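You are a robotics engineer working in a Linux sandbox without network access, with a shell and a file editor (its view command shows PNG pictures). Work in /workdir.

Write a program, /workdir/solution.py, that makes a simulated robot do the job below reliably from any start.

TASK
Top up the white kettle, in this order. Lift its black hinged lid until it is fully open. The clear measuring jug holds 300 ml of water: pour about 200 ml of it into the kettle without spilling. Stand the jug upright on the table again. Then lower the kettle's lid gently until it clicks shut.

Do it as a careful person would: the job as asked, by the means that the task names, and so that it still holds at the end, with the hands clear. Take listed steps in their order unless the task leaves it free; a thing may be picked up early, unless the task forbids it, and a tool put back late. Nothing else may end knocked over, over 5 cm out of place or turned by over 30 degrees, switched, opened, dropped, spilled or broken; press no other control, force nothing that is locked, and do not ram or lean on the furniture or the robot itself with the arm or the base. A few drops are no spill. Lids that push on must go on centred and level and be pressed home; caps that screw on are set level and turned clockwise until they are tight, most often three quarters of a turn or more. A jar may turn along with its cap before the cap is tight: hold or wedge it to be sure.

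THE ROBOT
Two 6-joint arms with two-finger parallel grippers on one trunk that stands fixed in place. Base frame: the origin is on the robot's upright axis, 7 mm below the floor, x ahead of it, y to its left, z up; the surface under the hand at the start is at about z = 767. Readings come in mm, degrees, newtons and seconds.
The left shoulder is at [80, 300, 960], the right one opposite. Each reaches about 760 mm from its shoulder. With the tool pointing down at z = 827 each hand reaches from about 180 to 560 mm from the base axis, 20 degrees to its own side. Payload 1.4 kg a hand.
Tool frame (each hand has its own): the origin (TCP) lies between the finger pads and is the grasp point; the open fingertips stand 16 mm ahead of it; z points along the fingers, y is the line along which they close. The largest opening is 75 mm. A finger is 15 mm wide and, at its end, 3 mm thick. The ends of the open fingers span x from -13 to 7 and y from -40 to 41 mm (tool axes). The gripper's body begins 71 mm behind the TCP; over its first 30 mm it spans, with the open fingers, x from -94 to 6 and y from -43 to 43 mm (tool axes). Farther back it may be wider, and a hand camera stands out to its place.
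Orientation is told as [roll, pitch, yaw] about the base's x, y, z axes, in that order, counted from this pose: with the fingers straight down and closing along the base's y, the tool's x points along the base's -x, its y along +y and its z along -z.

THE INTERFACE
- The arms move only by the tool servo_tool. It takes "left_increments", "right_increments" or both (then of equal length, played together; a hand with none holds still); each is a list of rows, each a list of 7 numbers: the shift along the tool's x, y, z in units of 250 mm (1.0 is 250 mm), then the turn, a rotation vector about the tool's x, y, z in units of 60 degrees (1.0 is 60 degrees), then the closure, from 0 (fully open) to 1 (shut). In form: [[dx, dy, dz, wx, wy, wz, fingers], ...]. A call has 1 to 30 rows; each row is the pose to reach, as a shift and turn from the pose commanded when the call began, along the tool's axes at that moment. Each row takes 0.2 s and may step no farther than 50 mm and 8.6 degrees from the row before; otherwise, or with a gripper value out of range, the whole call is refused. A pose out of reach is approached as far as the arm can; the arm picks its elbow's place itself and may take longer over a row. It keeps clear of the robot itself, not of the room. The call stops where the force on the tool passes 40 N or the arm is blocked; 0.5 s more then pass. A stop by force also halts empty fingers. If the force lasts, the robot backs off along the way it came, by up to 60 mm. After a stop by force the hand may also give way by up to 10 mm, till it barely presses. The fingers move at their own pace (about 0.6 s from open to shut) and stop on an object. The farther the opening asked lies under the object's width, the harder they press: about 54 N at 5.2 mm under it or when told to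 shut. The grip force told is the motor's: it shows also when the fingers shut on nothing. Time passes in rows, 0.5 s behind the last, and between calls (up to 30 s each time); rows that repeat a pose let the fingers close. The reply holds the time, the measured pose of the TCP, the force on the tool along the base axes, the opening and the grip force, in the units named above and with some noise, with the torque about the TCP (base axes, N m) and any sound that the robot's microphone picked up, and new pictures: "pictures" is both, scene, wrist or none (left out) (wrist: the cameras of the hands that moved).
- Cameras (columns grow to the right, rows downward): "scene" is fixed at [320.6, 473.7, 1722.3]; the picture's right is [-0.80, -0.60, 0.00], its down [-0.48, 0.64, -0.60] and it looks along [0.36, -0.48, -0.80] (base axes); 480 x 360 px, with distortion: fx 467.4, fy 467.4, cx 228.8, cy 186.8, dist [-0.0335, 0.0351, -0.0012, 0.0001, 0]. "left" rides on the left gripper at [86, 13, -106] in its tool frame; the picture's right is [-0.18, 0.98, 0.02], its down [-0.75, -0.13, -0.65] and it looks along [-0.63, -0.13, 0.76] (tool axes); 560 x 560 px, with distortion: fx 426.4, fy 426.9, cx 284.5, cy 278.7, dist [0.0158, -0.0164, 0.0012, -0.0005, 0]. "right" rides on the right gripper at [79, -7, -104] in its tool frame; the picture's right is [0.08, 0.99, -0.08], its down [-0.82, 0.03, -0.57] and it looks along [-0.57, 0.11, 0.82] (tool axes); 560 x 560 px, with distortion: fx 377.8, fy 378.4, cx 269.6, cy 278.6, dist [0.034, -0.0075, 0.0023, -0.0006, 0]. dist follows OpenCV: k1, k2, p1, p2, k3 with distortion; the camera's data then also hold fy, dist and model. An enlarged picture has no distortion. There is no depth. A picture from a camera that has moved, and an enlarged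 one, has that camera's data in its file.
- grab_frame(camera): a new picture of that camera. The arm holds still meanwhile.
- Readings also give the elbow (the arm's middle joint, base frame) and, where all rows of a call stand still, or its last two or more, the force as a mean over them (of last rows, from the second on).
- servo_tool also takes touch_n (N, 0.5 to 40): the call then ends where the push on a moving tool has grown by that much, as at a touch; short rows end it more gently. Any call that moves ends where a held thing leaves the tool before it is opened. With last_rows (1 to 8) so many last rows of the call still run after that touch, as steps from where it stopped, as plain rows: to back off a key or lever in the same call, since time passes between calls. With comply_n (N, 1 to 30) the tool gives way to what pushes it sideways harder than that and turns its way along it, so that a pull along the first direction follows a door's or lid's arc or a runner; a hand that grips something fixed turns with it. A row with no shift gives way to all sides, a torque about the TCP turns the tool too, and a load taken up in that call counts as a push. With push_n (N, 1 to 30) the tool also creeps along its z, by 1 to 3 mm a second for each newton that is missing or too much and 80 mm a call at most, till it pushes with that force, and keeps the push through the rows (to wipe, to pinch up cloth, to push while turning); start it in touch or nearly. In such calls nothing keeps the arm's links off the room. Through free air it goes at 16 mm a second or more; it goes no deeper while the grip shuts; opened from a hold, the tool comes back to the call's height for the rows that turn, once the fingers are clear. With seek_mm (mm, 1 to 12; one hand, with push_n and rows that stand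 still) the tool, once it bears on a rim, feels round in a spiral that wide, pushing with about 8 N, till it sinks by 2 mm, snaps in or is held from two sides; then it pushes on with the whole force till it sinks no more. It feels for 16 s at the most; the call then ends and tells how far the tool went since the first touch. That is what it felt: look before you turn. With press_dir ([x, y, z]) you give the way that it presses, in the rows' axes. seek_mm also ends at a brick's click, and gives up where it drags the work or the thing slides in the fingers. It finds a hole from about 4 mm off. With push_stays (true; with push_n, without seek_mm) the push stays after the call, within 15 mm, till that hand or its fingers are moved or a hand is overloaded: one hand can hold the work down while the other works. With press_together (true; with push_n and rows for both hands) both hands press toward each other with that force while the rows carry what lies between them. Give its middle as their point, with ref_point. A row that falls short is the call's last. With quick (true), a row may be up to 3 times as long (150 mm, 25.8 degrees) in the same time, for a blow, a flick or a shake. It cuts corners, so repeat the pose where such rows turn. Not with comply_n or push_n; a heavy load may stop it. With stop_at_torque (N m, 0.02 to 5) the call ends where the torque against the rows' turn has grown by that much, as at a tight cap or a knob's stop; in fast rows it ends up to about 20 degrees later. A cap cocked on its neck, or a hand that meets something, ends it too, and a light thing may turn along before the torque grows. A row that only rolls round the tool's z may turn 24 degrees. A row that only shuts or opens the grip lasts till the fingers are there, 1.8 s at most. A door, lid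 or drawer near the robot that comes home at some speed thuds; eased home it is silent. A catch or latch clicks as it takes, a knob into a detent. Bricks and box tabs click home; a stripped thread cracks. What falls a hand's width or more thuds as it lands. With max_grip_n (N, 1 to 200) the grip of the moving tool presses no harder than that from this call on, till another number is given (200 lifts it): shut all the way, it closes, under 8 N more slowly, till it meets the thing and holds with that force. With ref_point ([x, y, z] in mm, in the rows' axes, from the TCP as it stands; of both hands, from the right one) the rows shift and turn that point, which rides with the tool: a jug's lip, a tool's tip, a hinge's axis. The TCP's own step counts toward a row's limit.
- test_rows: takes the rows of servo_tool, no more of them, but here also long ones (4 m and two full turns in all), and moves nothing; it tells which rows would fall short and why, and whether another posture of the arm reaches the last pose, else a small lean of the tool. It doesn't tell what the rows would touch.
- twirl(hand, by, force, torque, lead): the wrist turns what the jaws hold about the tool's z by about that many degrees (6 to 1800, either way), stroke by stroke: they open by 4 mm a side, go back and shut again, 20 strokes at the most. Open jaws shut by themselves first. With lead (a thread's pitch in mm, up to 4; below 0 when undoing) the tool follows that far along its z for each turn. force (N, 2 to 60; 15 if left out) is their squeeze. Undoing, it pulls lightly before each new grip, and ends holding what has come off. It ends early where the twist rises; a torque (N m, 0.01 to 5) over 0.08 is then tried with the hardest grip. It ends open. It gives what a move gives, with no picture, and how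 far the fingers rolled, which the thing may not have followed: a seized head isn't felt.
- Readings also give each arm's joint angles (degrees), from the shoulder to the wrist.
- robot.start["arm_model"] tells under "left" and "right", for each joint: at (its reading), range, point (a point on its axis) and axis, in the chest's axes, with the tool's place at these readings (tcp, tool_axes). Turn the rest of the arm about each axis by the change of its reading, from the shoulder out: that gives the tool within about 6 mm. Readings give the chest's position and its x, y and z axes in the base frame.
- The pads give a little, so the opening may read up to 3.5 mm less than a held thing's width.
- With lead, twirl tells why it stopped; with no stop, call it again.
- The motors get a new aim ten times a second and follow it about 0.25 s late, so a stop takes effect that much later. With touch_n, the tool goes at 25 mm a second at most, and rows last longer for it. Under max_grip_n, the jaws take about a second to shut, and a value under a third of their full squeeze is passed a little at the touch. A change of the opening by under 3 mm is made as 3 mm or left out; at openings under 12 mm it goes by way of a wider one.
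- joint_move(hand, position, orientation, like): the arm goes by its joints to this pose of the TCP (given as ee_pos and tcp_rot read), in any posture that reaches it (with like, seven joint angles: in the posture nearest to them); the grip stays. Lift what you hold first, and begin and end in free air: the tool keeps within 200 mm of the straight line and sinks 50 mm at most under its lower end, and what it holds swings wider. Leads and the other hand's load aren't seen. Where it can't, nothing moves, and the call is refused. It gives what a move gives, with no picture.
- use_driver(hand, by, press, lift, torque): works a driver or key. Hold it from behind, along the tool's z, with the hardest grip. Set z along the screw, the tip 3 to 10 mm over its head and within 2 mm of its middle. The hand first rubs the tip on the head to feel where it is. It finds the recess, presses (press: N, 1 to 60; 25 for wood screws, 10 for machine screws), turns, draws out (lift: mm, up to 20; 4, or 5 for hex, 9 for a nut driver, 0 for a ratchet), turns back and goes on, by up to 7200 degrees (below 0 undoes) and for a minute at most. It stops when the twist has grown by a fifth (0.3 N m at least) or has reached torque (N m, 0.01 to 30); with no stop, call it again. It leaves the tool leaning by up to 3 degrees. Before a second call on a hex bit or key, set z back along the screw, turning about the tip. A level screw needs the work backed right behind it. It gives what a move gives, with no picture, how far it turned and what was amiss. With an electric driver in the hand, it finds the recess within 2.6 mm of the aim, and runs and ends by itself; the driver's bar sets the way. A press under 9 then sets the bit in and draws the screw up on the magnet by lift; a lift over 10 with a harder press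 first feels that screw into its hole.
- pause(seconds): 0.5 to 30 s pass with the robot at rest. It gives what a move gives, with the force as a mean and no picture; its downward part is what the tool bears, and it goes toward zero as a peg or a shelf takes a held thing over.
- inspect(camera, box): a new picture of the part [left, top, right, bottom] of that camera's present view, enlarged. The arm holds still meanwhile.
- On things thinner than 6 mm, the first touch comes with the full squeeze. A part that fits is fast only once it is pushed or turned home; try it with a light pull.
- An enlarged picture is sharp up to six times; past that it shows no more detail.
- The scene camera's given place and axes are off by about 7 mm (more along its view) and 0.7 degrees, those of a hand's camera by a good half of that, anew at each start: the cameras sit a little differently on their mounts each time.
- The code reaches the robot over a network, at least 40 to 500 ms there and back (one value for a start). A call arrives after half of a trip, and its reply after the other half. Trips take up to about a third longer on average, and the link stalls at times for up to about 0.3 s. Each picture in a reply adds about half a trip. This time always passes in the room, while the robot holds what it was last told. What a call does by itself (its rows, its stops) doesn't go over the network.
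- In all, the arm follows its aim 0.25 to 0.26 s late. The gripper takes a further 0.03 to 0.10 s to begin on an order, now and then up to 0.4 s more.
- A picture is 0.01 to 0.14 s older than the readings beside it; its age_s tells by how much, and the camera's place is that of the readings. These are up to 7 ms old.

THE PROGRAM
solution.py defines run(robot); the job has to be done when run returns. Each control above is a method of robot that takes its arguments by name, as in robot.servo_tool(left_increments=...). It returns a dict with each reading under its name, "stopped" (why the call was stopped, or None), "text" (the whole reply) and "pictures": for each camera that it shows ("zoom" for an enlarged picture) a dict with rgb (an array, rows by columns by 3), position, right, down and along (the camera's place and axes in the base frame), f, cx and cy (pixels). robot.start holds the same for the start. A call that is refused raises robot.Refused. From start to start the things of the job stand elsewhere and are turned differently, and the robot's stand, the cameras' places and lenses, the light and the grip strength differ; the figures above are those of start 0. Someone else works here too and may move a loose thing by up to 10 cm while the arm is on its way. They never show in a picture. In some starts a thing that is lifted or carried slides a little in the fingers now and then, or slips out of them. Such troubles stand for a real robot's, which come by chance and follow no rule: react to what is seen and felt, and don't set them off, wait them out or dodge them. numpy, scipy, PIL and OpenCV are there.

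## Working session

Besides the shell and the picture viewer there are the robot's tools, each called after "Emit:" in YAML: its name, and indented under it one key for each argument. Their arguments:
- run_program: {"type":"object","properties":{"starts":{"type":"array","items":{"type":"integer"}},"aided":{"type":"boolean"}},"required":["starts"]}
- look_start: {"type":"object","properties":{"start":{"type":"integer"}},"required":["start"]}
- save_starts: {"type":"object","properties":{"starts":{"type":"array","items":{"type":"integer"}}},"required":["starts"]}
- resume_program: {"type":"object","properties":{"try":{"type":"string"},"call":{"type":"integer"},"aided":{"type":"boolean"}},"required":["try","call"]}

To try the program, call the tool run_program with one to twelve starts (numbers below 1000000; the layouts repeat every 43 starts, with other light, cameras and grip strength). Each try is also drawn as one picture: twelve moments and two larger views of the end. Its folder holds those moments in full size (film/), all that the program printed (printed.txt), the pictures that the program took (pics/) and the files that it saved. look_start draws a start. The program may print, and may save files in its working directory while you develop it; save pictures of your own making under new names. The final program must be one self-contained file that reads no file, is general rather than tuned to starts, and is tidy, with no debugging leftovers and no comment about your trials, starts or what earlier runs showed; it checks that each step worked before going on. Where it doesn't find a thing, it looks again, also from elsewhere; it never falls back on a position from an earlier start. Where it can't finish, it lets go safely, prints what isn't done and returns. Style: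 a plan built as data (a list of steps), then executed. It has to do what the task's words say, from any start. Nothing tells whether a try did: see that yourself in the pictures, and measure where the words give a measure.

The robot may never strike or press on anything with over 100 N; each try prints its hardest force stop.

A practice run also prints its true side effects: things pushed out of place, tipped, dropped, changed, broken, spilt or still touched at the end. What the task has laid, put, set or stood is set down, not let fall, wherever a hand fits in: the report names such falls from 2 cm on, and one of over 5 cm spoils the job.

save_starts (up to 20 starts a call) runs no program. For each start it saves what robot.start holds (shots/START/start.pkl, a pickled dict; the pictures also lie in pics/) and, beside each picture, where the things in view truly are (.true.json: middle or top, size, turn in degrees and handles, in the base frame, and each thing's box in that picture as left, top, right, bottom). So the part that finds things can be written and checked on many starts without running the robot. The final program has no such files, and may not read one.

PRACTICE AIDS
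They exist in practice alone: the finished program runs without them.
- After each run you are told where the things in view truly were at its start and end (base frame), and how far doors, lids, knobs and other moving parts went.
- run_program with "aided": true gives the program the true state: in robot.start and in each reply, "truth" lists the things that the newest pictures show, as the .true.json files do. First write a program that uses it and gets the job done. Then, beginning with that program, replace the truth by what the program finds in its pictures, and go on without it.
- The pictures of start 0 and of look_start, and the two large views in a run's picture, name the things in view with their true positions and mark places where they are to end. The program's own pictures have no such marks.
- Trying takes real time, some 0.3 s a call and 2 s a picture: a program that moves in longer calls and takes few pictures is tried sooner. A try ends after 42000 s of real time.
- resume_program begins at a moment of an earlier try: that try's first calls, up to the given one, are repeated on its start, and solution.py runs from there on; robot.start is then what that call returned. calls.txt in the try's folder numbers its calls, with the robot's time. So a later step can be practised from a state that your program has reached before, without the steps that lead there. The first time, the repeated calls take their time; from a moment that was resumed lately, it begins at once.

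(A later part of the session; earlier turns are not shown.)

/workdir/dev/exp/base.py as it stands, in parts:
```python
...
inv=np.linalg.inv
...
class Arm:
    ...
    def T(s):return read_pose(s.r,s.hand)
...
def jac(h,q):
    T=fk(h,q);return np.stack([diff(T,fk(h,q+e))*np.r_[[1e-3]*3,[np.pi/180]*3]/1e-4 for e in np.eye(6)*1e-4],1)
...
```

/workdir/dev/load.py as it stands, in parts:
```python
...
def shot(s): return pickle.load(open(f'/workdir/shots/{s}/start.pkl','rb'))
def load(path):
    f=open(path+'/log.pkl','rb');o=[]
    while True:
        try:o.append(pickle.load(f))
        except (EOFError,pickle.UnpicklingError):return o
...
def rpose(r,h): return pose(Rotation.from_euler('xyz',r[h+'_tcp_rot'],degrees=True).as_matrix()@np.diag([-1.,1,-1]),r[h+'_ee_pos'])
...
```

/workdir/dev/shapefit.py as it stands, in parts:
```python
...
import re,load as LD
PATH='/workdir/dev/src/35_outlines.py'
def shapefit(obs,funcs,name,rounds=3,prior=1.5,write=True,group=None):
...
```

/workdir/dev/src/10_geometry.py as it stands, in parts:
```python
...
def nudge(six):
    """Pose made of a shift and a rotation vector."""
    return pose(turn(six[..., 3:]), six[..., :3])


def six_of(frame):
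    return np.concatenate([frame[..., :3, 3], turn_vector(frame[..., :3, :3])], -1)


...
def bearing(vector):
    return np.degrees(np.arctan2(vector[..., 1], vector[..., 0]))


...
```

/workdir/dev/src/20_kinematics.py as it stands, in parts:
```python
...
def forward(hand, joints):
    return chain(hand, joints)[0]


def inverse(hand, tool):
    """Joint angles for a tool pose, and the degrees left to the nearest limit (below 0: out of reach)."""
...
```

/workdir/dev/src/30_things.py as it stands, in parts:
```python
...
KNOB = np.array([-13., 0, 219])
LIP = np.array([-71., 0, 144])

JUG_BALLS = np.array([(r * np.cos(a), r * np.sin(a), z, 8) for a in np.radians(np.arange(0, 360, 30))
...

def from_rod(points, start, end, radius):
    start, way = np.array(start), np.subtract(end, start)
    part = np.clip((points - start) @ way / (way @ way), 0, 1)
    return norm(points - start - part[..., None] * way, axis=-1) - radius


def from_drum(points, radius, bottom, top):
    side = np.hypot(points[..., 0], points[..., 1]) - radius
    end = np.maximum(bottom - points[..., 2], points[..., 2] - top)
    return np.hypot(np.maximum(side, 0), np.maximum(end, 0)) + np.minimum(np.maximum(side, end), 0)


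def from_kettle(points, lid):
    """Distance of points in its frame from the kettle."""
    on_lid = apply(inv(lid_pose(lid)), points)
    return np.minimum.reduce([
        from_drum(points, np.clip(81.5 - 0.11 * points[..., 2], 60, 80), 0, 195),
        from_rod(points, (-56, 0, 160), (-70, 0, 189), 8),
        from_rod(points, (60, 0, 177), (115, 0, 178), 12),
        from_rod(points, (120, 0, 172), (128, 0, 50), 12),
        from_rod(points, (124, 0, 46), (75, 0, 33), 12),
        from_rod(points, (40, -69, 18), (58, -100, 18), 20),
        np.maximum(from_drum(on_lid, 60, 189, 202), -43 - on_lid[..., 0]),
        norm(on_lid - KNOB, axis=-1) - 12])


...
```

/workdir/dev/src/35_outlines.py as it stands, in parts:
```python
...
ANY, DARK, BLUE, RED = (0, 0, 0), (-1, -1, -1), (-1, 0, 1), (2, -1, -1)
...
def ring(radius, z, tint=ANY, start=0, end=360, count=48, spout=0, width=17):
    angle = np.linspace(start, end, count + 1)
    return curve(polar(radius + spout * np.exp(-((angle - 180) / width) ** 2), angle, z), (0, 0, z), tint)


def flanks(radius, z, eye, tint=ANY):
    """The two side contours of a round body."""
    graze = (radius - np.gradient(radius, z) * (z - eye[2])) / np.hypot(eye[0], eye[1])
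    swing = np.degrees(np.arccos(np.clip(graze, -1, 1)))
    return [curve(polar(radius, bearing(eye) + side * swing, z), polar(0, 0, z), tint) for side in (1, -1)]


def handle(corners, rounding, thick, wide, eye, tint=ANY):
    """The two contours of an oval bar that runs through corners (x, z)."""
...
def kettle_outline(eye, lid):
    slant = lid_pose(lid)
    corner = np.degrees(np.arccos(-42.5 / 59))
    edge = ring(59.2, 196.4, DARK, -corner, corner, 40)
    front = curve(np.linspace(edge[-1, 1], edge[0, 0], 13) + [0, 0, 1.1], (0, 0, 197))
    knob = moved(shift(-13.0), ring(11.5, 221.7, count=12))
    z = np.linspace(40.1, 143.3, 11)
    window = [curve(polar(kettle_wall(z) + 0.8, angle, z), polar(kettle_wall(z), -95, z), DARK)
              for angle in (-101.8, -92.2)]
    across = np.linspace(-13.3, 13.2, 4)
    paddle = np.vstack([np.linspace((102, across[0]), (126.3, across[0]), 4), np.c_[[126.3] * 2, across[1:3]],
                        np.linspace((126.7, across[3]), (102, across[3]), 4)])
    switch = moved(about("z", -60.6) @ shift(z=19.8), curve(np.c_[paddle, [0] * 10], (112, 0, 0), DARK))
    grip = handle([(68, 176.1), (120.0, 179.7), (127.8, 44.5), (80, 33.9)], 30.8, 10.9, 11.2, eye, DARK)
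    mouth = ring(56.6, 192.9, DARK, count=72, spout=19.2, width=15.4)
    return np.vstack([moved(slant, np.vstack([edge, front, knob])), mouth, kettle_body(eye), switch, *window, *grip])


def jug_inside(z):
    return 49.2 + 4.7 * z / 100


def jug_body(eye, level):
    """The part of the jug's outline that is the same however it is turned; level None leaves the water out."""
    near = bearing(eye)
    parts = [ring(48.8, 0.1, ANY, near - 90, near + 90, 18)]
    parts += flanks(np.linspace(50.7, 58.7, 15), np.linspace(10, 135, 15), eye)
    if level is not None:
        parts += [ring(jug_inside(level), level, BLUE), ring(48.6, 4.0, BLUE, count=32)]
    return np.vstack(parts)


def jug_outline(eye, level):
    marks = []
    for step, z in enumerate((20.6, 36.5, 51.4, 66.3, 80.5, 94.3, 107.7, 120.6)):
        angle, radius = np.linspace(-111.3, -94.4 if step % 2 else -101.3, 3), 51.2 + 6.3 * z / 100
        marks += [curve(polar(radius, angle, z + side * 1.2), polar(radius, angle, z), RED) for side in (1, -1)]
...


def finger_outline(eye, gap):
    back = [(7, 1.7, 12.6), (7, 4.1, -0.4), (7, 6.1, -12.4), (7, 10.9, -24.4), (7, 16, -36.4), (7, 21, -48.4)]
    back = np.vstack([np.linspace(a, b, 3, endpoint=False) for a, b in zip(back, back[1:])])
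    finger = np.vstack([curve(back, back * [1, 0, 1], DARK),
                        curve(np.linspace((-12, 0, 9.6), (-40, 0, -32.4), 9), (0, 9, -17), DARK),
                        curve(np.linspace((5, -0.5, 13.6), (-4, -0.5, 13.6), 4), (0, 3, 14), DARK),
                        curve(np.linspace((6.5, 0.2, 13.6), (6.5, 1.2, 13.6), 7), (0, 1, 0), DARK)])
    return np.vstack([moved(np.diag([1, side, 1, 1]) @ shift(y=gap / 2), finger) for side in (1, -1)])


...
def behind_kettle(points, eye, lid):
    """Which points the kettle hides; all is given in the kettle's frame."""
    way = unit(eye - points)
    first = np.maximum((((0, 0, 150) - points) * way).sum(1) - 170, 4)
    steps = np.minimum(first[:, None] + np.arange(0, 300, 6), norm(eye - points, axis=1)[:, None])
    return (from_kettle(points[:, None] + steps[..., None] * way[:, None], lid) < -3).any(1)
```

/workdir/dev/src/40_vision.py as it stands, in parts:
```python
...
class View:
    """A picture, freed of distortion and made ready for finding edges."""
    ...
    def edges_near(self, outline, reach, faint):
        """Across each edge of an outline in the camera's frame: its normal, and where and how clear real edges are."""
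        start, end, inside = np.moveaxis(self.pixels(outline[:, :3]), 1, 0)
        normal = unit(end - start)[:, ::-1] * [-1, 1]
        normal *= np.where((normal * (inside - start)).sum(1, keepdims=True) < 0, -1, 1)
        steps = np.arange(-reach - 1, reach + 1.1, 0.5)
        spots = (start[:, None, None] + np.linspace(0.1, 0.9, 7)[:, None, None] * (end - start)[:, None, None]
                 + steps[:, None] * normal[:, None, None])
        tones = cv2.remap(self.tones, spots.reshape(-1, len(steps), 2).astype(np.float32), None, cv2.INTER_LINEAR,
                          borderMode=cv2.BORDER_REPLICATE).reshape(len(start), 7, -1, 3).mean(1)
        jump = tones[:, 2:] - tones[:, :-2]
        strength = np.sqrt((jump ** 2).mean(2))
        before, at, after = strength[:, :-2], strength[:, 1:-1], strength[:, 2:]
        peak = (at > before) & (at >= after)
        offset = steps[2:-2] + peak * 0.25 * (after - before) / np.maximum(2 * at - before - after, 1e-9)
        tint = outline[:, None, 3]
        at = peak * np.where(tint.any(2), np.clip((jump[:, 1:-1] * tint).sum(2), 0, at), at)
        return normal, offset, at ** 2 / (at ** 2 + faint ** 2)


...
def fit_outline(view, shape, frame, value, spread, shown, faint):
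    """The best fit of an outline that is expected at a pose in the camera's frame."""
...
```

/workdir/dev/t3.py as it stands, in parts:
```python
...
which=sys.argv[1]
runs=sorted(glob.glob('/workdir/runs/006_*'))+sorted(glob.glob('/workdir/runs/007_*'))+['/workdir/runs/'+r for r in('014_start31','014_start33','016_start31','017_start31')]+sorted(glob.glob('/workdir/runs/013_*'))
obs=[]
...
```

View /workdir/dev/k.png

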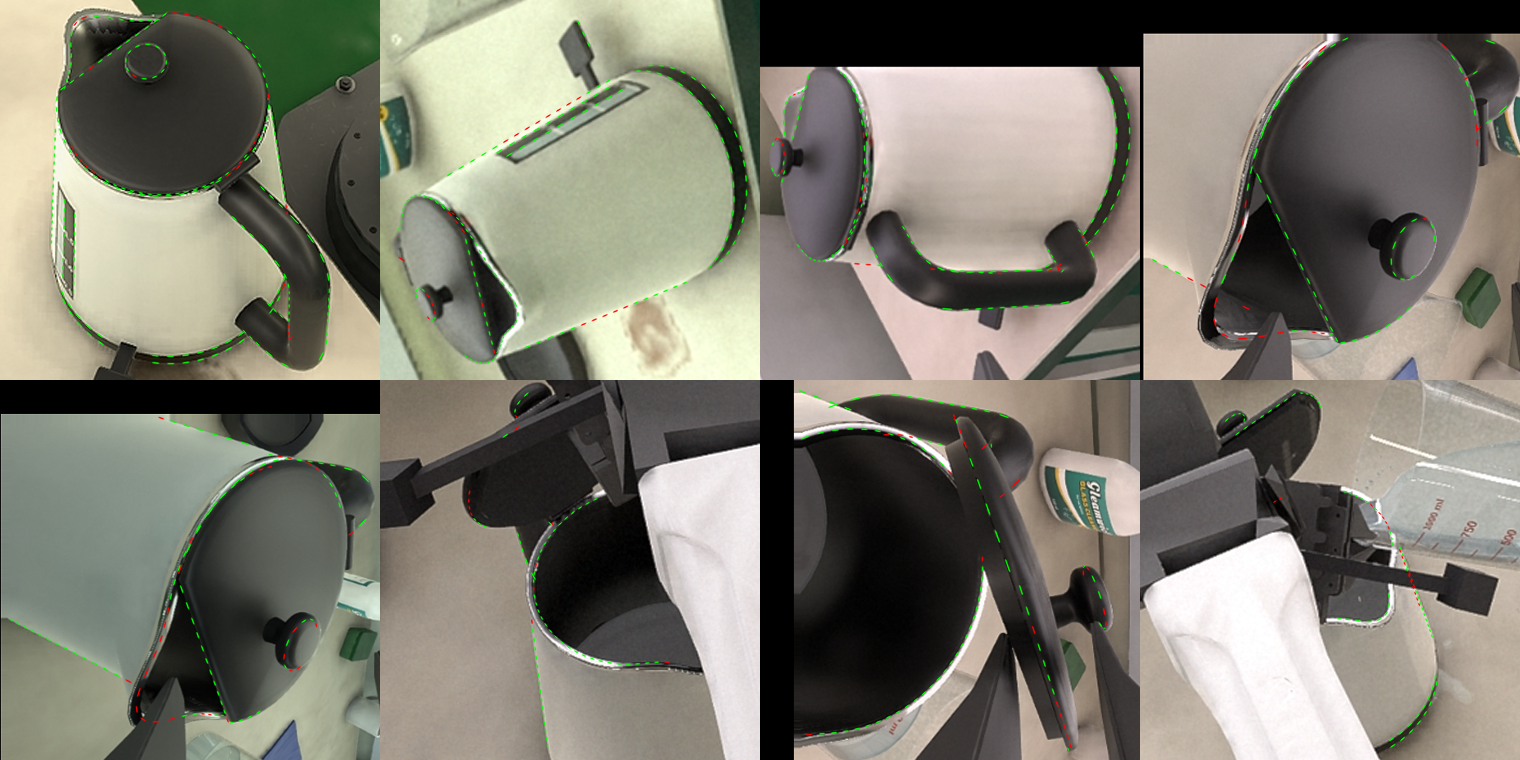

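View /workdir/dev/j.png

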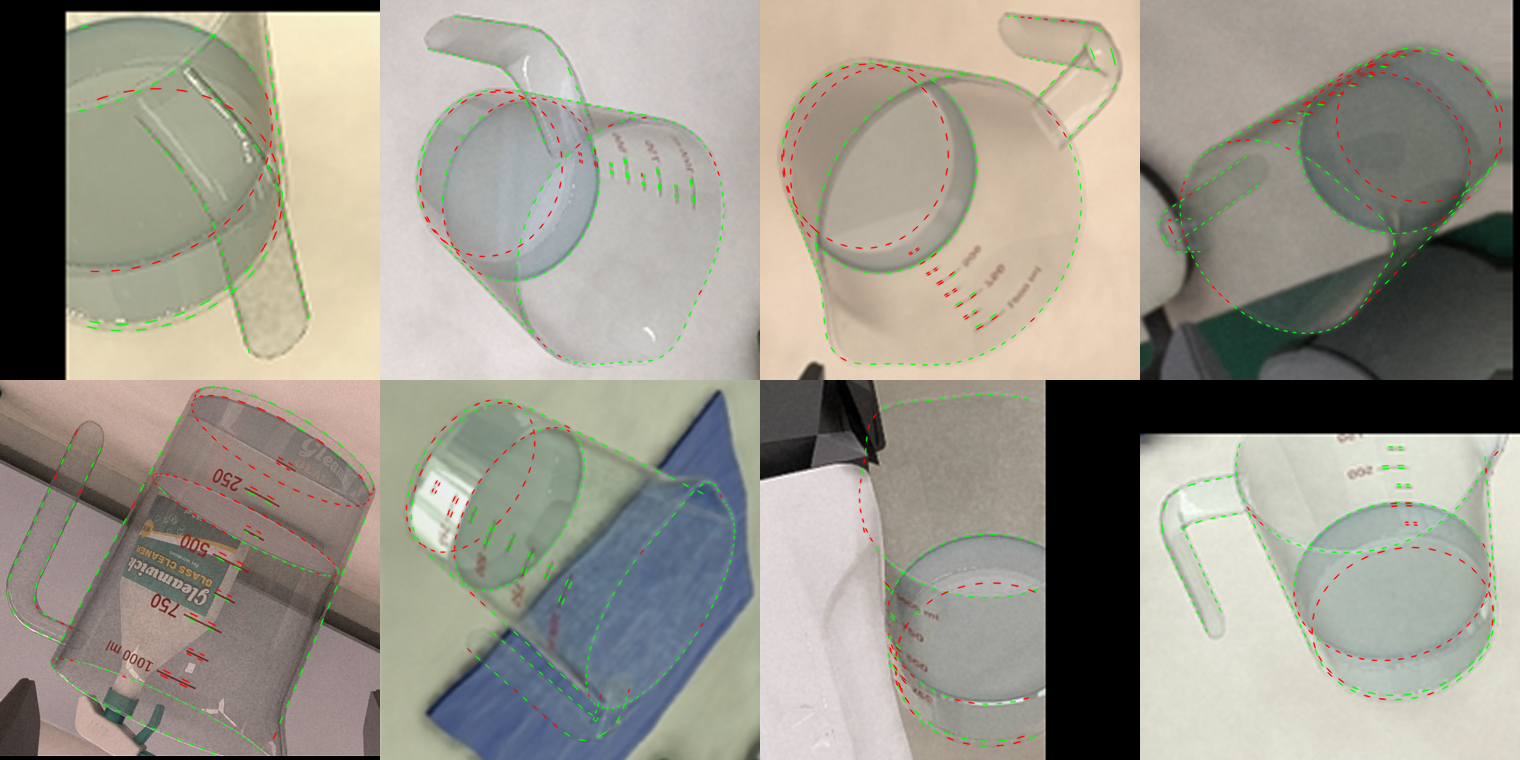

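```bash
cd /workdir/dev; python - <<'EOF'
import re
p='src/35_outlines.py';s=open(p).read();a=s.index('def jug_inside');b=s.index('def finger_outline')
s=s[:a]+'''def jug_body(eye, level):
    """The part of the jug's outline that is the same however it is turned; level None leaves the water out."""
    near = bearing(eye)
    parts = [ring(49.5, 0.8, ANY, near - 80, near + 80, 18)]
    parts += flanks(np.linspace(50.9, 58.7, 15), np.linspace(10, 135, 15), eye)
    if level is not None:
        parts += [ring(jug_inside(level), level, BLUE, near + 80, near + 280, 28),
                  ring(jug_inside(level), level, ANY, near - 80, near + 80, 20)]
    return np.vstack(parts)


def jug_outline(eye, level):
    marks = [ring(jug_inside(z) + 2.4, z + 0.1, RED, -111.3, -101.3 if step % 2 else -94.4, 3 - step % 2)
             for step, z in enumerate(level_of(np.arange(250, 1001, 125)))]
    grip = handle([(61, 132.0), (96.9, 132.5), (93.5, 34)], 20.1, 4.7, 11.1, eye)
    return np.vstack([ring(59.1, 143.8, count=64, spout=12.3, width=17.1), jug_body(eye, level), *grip, *marks])


'''+s[b:]
s=s.replace('''    return (from_kettle(points[:, None] + steps[..., None] * way[:, None], lid) < -3).any(1)''','''    covered = (lid < 10) & (from_drum(points, 58, 0, 195) < 0) & (points[:, 0] > -42)
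    return covered | (from_kettle(points[:, None] + steps[..., None] * way[:, None], lid) < -3).any(1)''')
s=s.replace('(-101.8, -92.2)','(-103.0, -87.0)').replace('np.clip(81.5 - 0.11 * points[..., 2], 60, 80)','np.clip(81 - 0.11 * points[..., 2], 60, 80)')
open(p,'w').write(s)
p='src/30_things.py';s=open(p).read()
s=s.replace('''def from_rod(''','''def jug_inside(z):
    return 48.4 + 0.0615 * z


def volume_at(level):
    """Millilitres in the upright jug, as its scale tells them."""
    return np.pi * (jug_inside(level) ** 3 - jug_inside(JUG_FLOOR) ** 3) / (3 * 0.0615) / 1000


def level_of(volume):
    levels = np.arange(JUG_FLOOR, LIP[2])
    return np.interp(volume, volume_at(levels), levels)


def from_rod(''',1).replace("LIP = np.array([-71., 0, 144])","LIP = np.array([-71., 0, 144])\nJUG_FLOOR = 4.2")
open(p,'w').write(s)
p='src/40_vision.py';s=open(p).read()
s=s.replace('''        strength = np.sqrt((jump ** 2).mean(2))
''','''        red = (outline[:, 3] == RED).all(1)  # these are thin lines, not edges
        jump[red] = ((tones[red] - np.median(tones[red], 1, keepdims=True)) @ RED)[:, 1:-1, None].clip(0) * RED / 12
        strength = np.sqrt((jump ** 2).mean(2))
''');open(p,'w').write(s)
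EOF
sed -i "s/'016_start31','017_start31'/'016_start31','017_start31'/" t3.py; (python t3.py k | tail -n +8 | grep '>' ; python t3.py j | tail -n +8) | cut -c1-900; cat > t4.py <<'EOF'
from load import *
from scipy.optimize import least_squares
obs=[dict(o,w=w) for w in 'kj' for o in pickle.load(open(f'/tmp/obs_{w}.pkl','rb'))]
np.set_printoptions(precision=2)
for g in sorted({o['g'] for o in obs}):
  if '013' in g:continue
  r0=shot(int(g.split('start')[1]))
  for h in SIDE:
    O=[o for o in obs if o['g']==g and o['cam']==h and o['fit'][2]>.28]
    if len(O)<4:continue
    V=View(r0['pictures'][h]);F=inv(V.frame)@rpose(r0,h);sp=np.diag([2.4,2.4,2.4,.3,.3,.3,.1])**2;sp[:3,:3]+=14*np.outer(F[2,:3],F[2,:3])
    f=fit_outline(V,finger_outline,F,75,sp,np.ones(len(finger_outline(0,75)),bool),.03);M=F@nudge(f.change[:6]);print(g[-11:],h,'fing %.2f'%f.match)
    for o in sorted(O,key=lambda o:o['n']):
        q=inverse(h,o['tool'])[0];Z=o['frame']@nudge(o['change'][:6]);C=inv(o['fit'][1][:6,:6]+1e-4*np.eye(6))+np.diag([.5,.5,.5,.1,.1,.3])**2;W=np.linalg.cholesky(inv(C)).T
        res=lambda x:np.r_[W@six_of(inv(Z)@M@inv(forward(h,q+np.radians(x)))@o['O']),x/4]
        s=least_squares(res,np.zeros(6));sd=np.sqrt(inv(s.jac.T@s.jac).diagonal())
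        if sd[1:4].max()<.75:print('  ',o['n'],o['w'],np.degrees(q).round().astype(int),s.x.round(1),'±%.1f'%sd.max())
EOF
python t4.py | sed -E 's/ +/ /g' | head -120
```

```text
79.2>79.6 70.0>70.3 59.8>60.0 78.9>79.5 13.2>12.9 79.2>79.6 1.2>0.5 42.5>42.2 59.2>59.5 196.4>196.9 1.1>1.3 13.0>12.7 11.5>11.6 221.7>222.6 40.1>40.1 143.3>143.3 0.8>0.7 103.0>101.8 87.0>92.2 13.3>13.7 13.2>13.2 126.3>125.9 126.3>125.9 126.7>126.7 60.6>60.2 19.8>17.8 176.1>176.9 120.0>120.5 179.7>180.5 127.8>128.6 44.5>43.9 33.9>33.5 30.8>31.0 10.9>10.9 11.2>11.3 56.6>56.3 192.9>193.0 19.2>20.0 15.4>16.5
006_start20 left fing 0.58
 14 k [ 3 -14 100 62 -20 -55] [ 0.3 1.5 -0.9 1.6 -0.7 2.7] ±0.8
006_start20 right fing 0.91
 20 j [ 18 -8 100 53 5 101] [-0.2 1. -0.4 1.3 -0.8 -1.6] ±1.4
006_start24 left fing 0.84
006_start24 right fing 0.92
/006_start3 left fing 0.32
/006_start3 right fing 0.92
006_start40 left fing 0.67
 13 k [ 0 -6 87 69 -31 84] [-1.1 -0.4 1.6 -0.1 3.2 0.5] ±0.8
006_start40 right fing 0.83
 16 j [ 25 -24 100 81 8 17] [ 0.3 -0.9 0.7 -1.2 0.6 1.1] ±0.9
 17 j [ 25 -20 100 81 6 85] [-0.3 -0.6 -0. -0.7 1.4 0.7] ±0.8
 19 j [ 34 -20 98 81 0 85] [-0.8 -0.8 0.5 -1.1 1.9 -0.2] ±0.8
 20 j [ 14 -31 104 82 15 61] [-1. -1.3 1.1 -1.3 1.8 -0.4] ±1.1
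006_start59 left fing 0.21
 11 k [-13 -45 134 33 -8 -95] [-1.5 -3.4 -0.7 0.7 0.4 -1.8] ±1.5
 12 k [-10 -19 117 36 -11 -99] [-0.6 -3.3 1.1 -1.2 -0.4 -1.6] ±0.8
 14 k [ -27 11 74 66 15 -107] [-0.3 -2.7 2.7 -3.1 -1.2 -2.1] ±0.7
006_start59 right fing 0.86
 17 j [ 13 -41 109 77 17 44] [-0.7 -1. -0.4 0.4 1.7 -1.1] ±1.5
 18 j [12 -9 88 82 18 58] [-0. -0.6 1. -1.2 1.1 -0.5] ±0.7
 20 j [ 49 -22 102 76 -9 -76] [-1. -0.8 0.1 0.2 2.2 -1.1] ±0.8
 21 j [ 18 -38 108 75 13 69] [ 0.3 0.1 -0.5 -0. 0.9 -0.3] ±1.2
/006_start8 left fing 0.74
 11 k [-32 -2 81 69 16 -94] [-0.3 -0.4 0.5 -0. 0.3 -0. ] ±0.8
 14 k [ -2 -25 107 60 -23 104] [-0.6 0.2 -0.7 0.7 1.4 -0.5] ±0.9
/006_start8 right fing 0.88
/007_start9 right fing 0.90
014_start33 left fing 0.91
 4 k [-24 -17 121 29 3 73] [-0.8 -2.4 1.7 -1.4 -0.6 4.4] ±0.7
 5 k [-21 -10 123 21 2 70] [-1.5 -1. 0.2 -0.4 0.4 4.7] ±0.5
 6 k [-21 -9 126 16 2 70] [ 0.1 -1.9 1.1 -1.1 -2. 4.9] ±0.5
 8 k [-20 -5 123 14 2 71] [-0. -1.7 1. -1.1 -1.7 4.9] ±0.5
 10 k [-21 -9 134 -2 5 72] [-1.6 -1.2 0.2 -0.4 1.9 2.8] ±0.8
 12 k [-23 -12 144 -18 9 74] [-2. -1.2 0. 0.1 2.5 3.4] ±1.0
016_start31 left fing 0.82
 34 k [-19 27 69 35 5 72] [-1.4 0.1 0.7 -0.6 4.5 -1.5] ±0.7
 35 k [-20 24 76 31 6 72] [-1.4 1. -1.3 1.2 4. -0.4] ±0.6
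 36 k [-21 21 81 26 7 72] [-1.3 1.7 -2.3 2.1 4.2 -1.2] ±0.6
 37 k [-21 19 87 22 8 72] [-1.4 1.3 -1.8 1.7 4.3 -0.8] ±0.5
 38 k [-22 17 91 18 9 73] [-1.4 1.2 -1.4 1.3 4.2 -0.9] ±0.5
 39 k [-23 15 96 13 10 74] [-1.3 1. -1. 0.9 4.1 -0.7] ±0.5
 40 k [-25 12 109 -1 13 75] [-1.2 0.5 0.1 -0.2 4. -0.3] ±0.6
017_start31 left fing 0.82
 16 k [-18 15 78 49 3 -55] [-1.5 -0.6 0.8 0.4 3.2 -1.1] ±0.6
 20 k [-12 19 72 53 -8 -55] [-1.4 -0.7 1. 0.1 3.2 -0.7] ±0.6
 24 k [-10 20 72 54 -13 -57] [-1.3 -0.7 1.1 0.1 3.1 -0.4] ±0.6
 28 k [ -8 21 70 56 -17 -58] [-1.3 -0.6 1. -0. 3.1 -0.4] ±0.6
 32 k [ -7 23 69 57 -21 -58] [-1.3 -0.8 1.2 -0.1 3.2 -0.5] ±0.6
 36 k [ -6 24 69 57 -24 -59] [-1.3 -0.8 1.3 -0.3 3.2 -0.6] ±0.6
 40 k [-22 15 81 47 9 -56] [-1.3 -0.5 0.1 1.4 2.7 -1.6] ±0.7Traceback (most recent call last):
  File "/workdir/dev/t3.py", line 30, in <module>
    S=shapefit(obs,['kettle_wall','kettle_body','kettle_outline'],'kettle_outline',5) if which=='k' else shapefit(obs,['jug_inside','jug_body','jug_outline'],'jug_outline',6,group=True)
                                                                                                         ~~~~~~~~^^^^^^^^^^^^^^^^^^^^^^^^^^^^^^^^^^^^^^^^^^^^^^^^^^^^^^^^^^^^^^^^^^^^^^^^
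  File "/workdir/dev/shapefit.py", line 8, in shapefit
    a=src.index('def '+f+'(');b=src.index('\n\n\n',a)
ValueError: substring not found
```

```bash
cd /workdir && ls dev dev/src dev/exp runs && cat dev/src/00_head.py dev/src/10_geometry.py dev/src/20_kinematics.py dev/src/30_things.py
```

```text
dev:
a.png
exp
j.png
k.png
kin0.py
lg.sh
load.py
m0.png
m1.png
m2.png
mk.sh
mont.py
pic.py
shapefit.py
src
t1.py
t2.py
t3.py
t4.py
tab.py

dev/exp:
base.py
common.py
cov.py
e1.py
e2.py
e3.py
e4.py
e5.py
e6.py
e7.py
e8.py
e9.py
grip.py
lay.py
rect.py
shape.py
stiff.py
t.py
unwrap.py
vis.py

dev/src:
00_head.py
10_geometry.py
20_kinematics.py
30_things.py
35_outlines.py
40_vision.py

runs:
004_start3
004_start40
004_start59
005_start3
005_start40
005_start59
006_start20
006_start24
006_start3
006_start40
006_start59
006_start8
007_start0
007_start9
008_start20
008_start24
009_start20
009_start24
010_start24
011_start20
012_start20
013_start10
013_start14
013_start17
013_start18
013_start26
013_start30
013_start4
013_start8
014_start31
014_start33
015_start31
016_start31
017_start31
"""Top up the kettle: lift its lid, pour 200 ml from the jug, put the jug back, shut the lid.

Lengths are in mm. Angles are in degrees, except joint angles, which are in radians.
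A pose is a 4 x 4 matrix; most functions also take stacks of them.
"""
from collections import namedtuple
from itertools import product

import cv2
import numpy as np
from numpy.linalg import inv, norm
from scipy.spatial.transform import Rotation
# ---------------------------------------------------------------- geometry

UP = np.array([0., 0., 1.])


def turn(vector):
    """Rotation matrix of a rotation vector."""
    vector = np.asarray(vector, float)
    matrices = Rotation.from_rotvec(vector.reshape(-1, 3), degrees=True).as_matrix()
    return matrices.reshape(vector.shape + (3,))


def turn_vector(matrix):
    return Rotation.from_matrix(matrix.reshape(-1, 3, 3)).as_rotvec(degrees=True).reshape(matrix.shape[:-1])


def pose(rotation=np.eye(3), place=(0, 0, 0)):
    rotation, place = np.asarray(rotation, float), np.asarray(place, float)
    result = np.zeros(np.broadcast_shapes(rotation.shape[:-2], place.shape[:-1]) + (4, 4))
    result[..., :3, :3], result[..., :3, 3], result[..., 3, 3] = rotation, place, 1
    return result


def shift(x=0, y=0, z=0):
    return pose(place=np.stack(np.broadcast_arrays(x, y, z), -1))


def about(axis, angle):
    return pose(turn(np.asarray(angle, float)[..., None] * np.eye(3)["xyz".index(axis)]))


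def nudge(six):
    """Pose made of a shift and a rotation vector."""
    return pose(turn(six[..., 3:]), six[..., :3])


def six_of(frame):
    return np.concatenate([frame[..., :3, 3], turn_vector(frame[..., :3, :3])], -1)


def apply(frame, points):
    points = np.asarray(points, float)
    place = frame[..., :3, 3] if points.ndim == 1 else frame[..., None, :3, 3]
    return points @ np.swapaxes(frame[..., :3, :3], -1, -2) + place


def unit(vector):
    return vector / (norm(vector, axis=-1, keepdims=True) + 1e-12)


def wrap(angle):
    return (angle + 180) % 360 - 180


def bearing(vector):
    return np.degrees(np.arctan2(vector[..., 1], vector[..., 0]))


def tilt_of(frame):
    return np.degrees(np.arccos(np.clip(frame[..., 2, 2], -1, 1)))


def between(start, end, mm, degrees):
    """Poses on the straight way from start (left out) to end, no farther apart than given."""
    spin = turn_vector(end[:3, :3] @ start[:3, :3].T)
    way = end[:3, 3] - start[:3, 3]
    count = int(max(norm(way) / mm, norm(spin) / degrees)) + 1
    part = np.arange(1, count + 1)[:, None] / count
    return pose(turn(spin * part) @ start[:3, :3], start[:3, 3] + way * part)


def grid(*axes):
    """Every combination of the given values, as one flat array for each axis."""
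    return [values.ravel() for values in np.meshgrid(*axes, indexing="ij")]
# ---------------------------------------------------------------- the arms' geometry

SIDE = {"left": 1, "right": -1}
SHOULDER = {hand: np.array([60., 300 * side, 960]) for hand, side in SIDE.items()}
LOWEST = np.radians([-140, -88, 2, -88, -88, -118])
HIGHEST = np.radians([140, 118, 175, 88, 88, 118])
FULL_GAP = 75
FORWARD = pose([[0, 0, 1], [0, 1, 0], [-1, 0, 0]])  # fingers along x, closing along y, camera below

# Balls (x, y, z, radius) in the tool frame that cover the gripper and its camera.
GRIPPER_BALLS = np.array([(x, y, -77, 19) for x in (-78, -44, -10) for y in (-42, 0, 42)]
                         + [(-44, 0, -108, 33), (-44, 0, -138, 33), (10, 0, -120, 12), (45, 0, -120, 12),
                            (88, 0, -118, 24)], float)
# The same for one finger behind its tip, with y counted outward from its pad.
FINGER_BALLS = np.array([(0, 5, -18, 7), (-30, 5, -20, 7), (-3, 10, -45, 11), (-28, 10, -45, 11),
                         (-55, 8, -45, 10), (-85, 6, -56, 9)], float)


def chain(hand, joints):
    """Tool pose, the joints' middles from the shoulder outward, and the axis of the fifth joint."""
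    q = [np.asarray(joints, float)[..., i, None] for i in range(6)]
    out = np.cos(q[0]) * [1, 0, 0] + np.sin(q[0]) * [0, 1, 0]

    def leaning(angle):
        return np.sin(angle) * out + np.cos(angle) * UP

    shoulder = SHOULDER[hand] + 20 * out
    elbow = shoulder + 264 * leaning(q[1])
    wrist = elbow + 245 * leaning(q[1] + q[2]) + 60 * leaning(q[1] + q[2] - np.pi / 2)
    bend = q[1] + q[2] + q[3]
    knuckle = wrist + 74 * leaning(bend)
    z = np.cos(q[4]) * leaning(bend) + np.sin(q[4]) * np.cross(UP, out)
    axis = leaning(bend + np.pi / 2)
    x = np.cos(q[5]) * axis + np.sin(q[5]) * np.cross(z, axis)
    tool = pose(np.stack([x, np.cross(z, x), z], -1), knuckle + 166.3 * z + 44 * x)
    return tool, (shoulder, elbow, wrist, knuckle), axis


def forward(hand, joints):
    return chain(hand, joints)[0]


def inverse(hand, tool):
    """Joint angles for a tool pose, and the degrees left to the nearest limit (below 0: out of reach)."""
    x, z = tool[..., :3, 0], tool[..., :3, 2]
    knuckle = tool[..., :3, 3] - 166.3 * z - 44 * x - SHOULDER[hand]
    q1 = np.arctan2(knuckle[..., 1], knuckle[..., 0])
    c, s = np.cos(q1), np.sin(q1)
    bend = (np.arctan2(z[..., 0] * c + z[..., 1] * s, z[..., 2]) + 0.5) % (2 * np.pi) - 0.5
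    q5 = np.arcsin(np.clip(z[..., 1] * c - z[..., 0] * s, -1, 1))
    axis = np.stack([np.cos(bend) * c, np.cos(bend) * s, -np.sin(bend)], -1)
    q6 = np.arctan2((np.cross(z, axis) * x).sum(-1), (axis * x).sum(-1))
    out = np.hypot(knuckle[..., 0], knuckle[..., 1]) - 20 - 74 * np.sin(bend)
    high = knuckle[..., 2] - 74 * np.cos(bend)
    forearm = np.hypot(245, 60)
    cosine = (out ** 2 + high ** 2 - 264 ** 2 - forearm ** 2) / (2 * 264 * forearm)
    fold = np.arccos(np.clip(cosine, -1, 1))
    q2 = np.arctan2(out, high) - np.arctan2(forearm * np.sin(fold), 264 + forearm * np.cos(fold))
    q3 = fold + np.arctan2(60, 245)
    joints = np.stack([q1, q2, q3, bend - q2 - q3, q5, q6], -1)
    spare = np.minimum(joints - LOWEST, HIGHEST - joints).min(-1)
    return joints, np.degrees(np.minimum(spare, np.where(cosine < 1, fold / 2, 1 - cosine)))


def arm_balls(hand, joints, gap):
    """Middles and radii of balls that cover an arm, all but its fingertips."""
    tool, (shoulder, elbow, wrist, knuckle), axis = chain(hand, joints)
    finger = FINGER_BALLS + [0, gap / 2, 0, 0]
    local = np.vstack([GRIPPER_BALLS, finger, finger * [1, -1, 1, 1]])
    links = [knuckle, knuckle - 55 * axis, wrist - 30 * axis, (shoulder + elbow) / 2]
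    links += [wrist + (elbow - wrist) * part for part in (0, 0.2, 0.45, 0.7, 1)]
    middles = np.concatenate([apply(tool, local[:, :3]), np.stack(links, -2)], -2)
    return middles, np.r_[local[:, 3], [40] * len(links)]
# ---------------------------------------------------------------- the kettle and the jug
# Each has its frame on the table under its axis, with x toward its handle.

LID_OPEN = 82
KNOB = np.array([-13., 0, 219])
LIP = np.array([-71., 0, 144])
JUG_FLOOR = 4.2

JUG_BALLS = np.array([(r * np.cos(a), r * np.sin(a), z, 8) for a in np.radians(np.arange(0, 360, 30))
                      for r, z in ((45, 8), (47, 50), (49, 95), (52, 138))]
                     + [(-66, 0, 140, 5), (-53, 0, 117, 6), (86, 0, 125, 14), (90, 0, 85, 14), (89, 0, 40, 14)])


def lid_pose(angle):
    return shift(61, 0, 198) @ about("y", angle) @ shift(-61, 0, -198)


def jug_inside(z):
    return 48.4 + 0.0615 * z


def volume_at(level):
    """Millilitres in the upright jug, as its scale tells them."""
    return np.pi * (jug_inside(level) ** 3 - jug_inside(JUG_FLOOR) ** 3) / (3 * 0.0615) / 1000


def level_of(volume):
    levels = np.arange(JUG_FLOOR, LIP[2])
    return np.interp(volume, volume_at(levels), levels)


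def from_rod(points, start, end, radius):
    start, way = np.array(start), np.subtract(end, start)
    part = np.clip((points - start) @ way / (way @ way), 0, 1)
    return norm(points - start - part[..., None] * way, axis=-1) - radius


def from_drum(points, radius, bottom, top):
    side = np.hypot(points[..., 0], points[..., 1]) - radius
    end = np.maximum(bottom - points[..., 2], points[..., 2] - top)
    return np.hypot(np.maximum(side, 0), np.maximum(end, 0)) + np.minimum(np.maximum(side, end), 0)


def from_kettle(points, lid):
    """Distance of points in its frame from the kettle."""
    on_lid = apply(inv(lid_pose(lid)), points)
    return np.minimum.reduce([
        from_drum(points, np.clip(81.5 - 0.11 * points[..., 2], 60, 80), 0, 195),
        from_rod(points, (-56, 0, 160), (-70, 0, 189), 8),
        from_rod(points, (60, 0, 177), (115, 0, 178), 12),
        from_rod(points, (120, 0, 172), (128, 0, 50), 12),
        from_rod(points, (124, 0, 46), (75, 0, 33), 12),
        from_rod(points, (40, -69, 18), (58, -100, 18), 20),
        np.maximum(from_drum(on_lid, 60, 189, 202), -43 - on_lid[..., 0]),
        norm(on_lid - KNOB, axis=-1) - 12])


def from_jug(points):
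    """Distance of points in its frame from the jug."""
    return np.minimum.reduce([
        from_drum(points, 60, 0, 145),
        from_rod(points, (-64, 0, 138), (88, 0, 127), 10),
        from_rod(points, (92, 0, 122), (90, 0, 36), 12)])


def from_trunk(points):
    return np.minimum(from_rod(points, (0, 0, 0), (0, 0, 960), 75), from_rod(points, (0, -300, 900), (0, 300, 900), 60))
```

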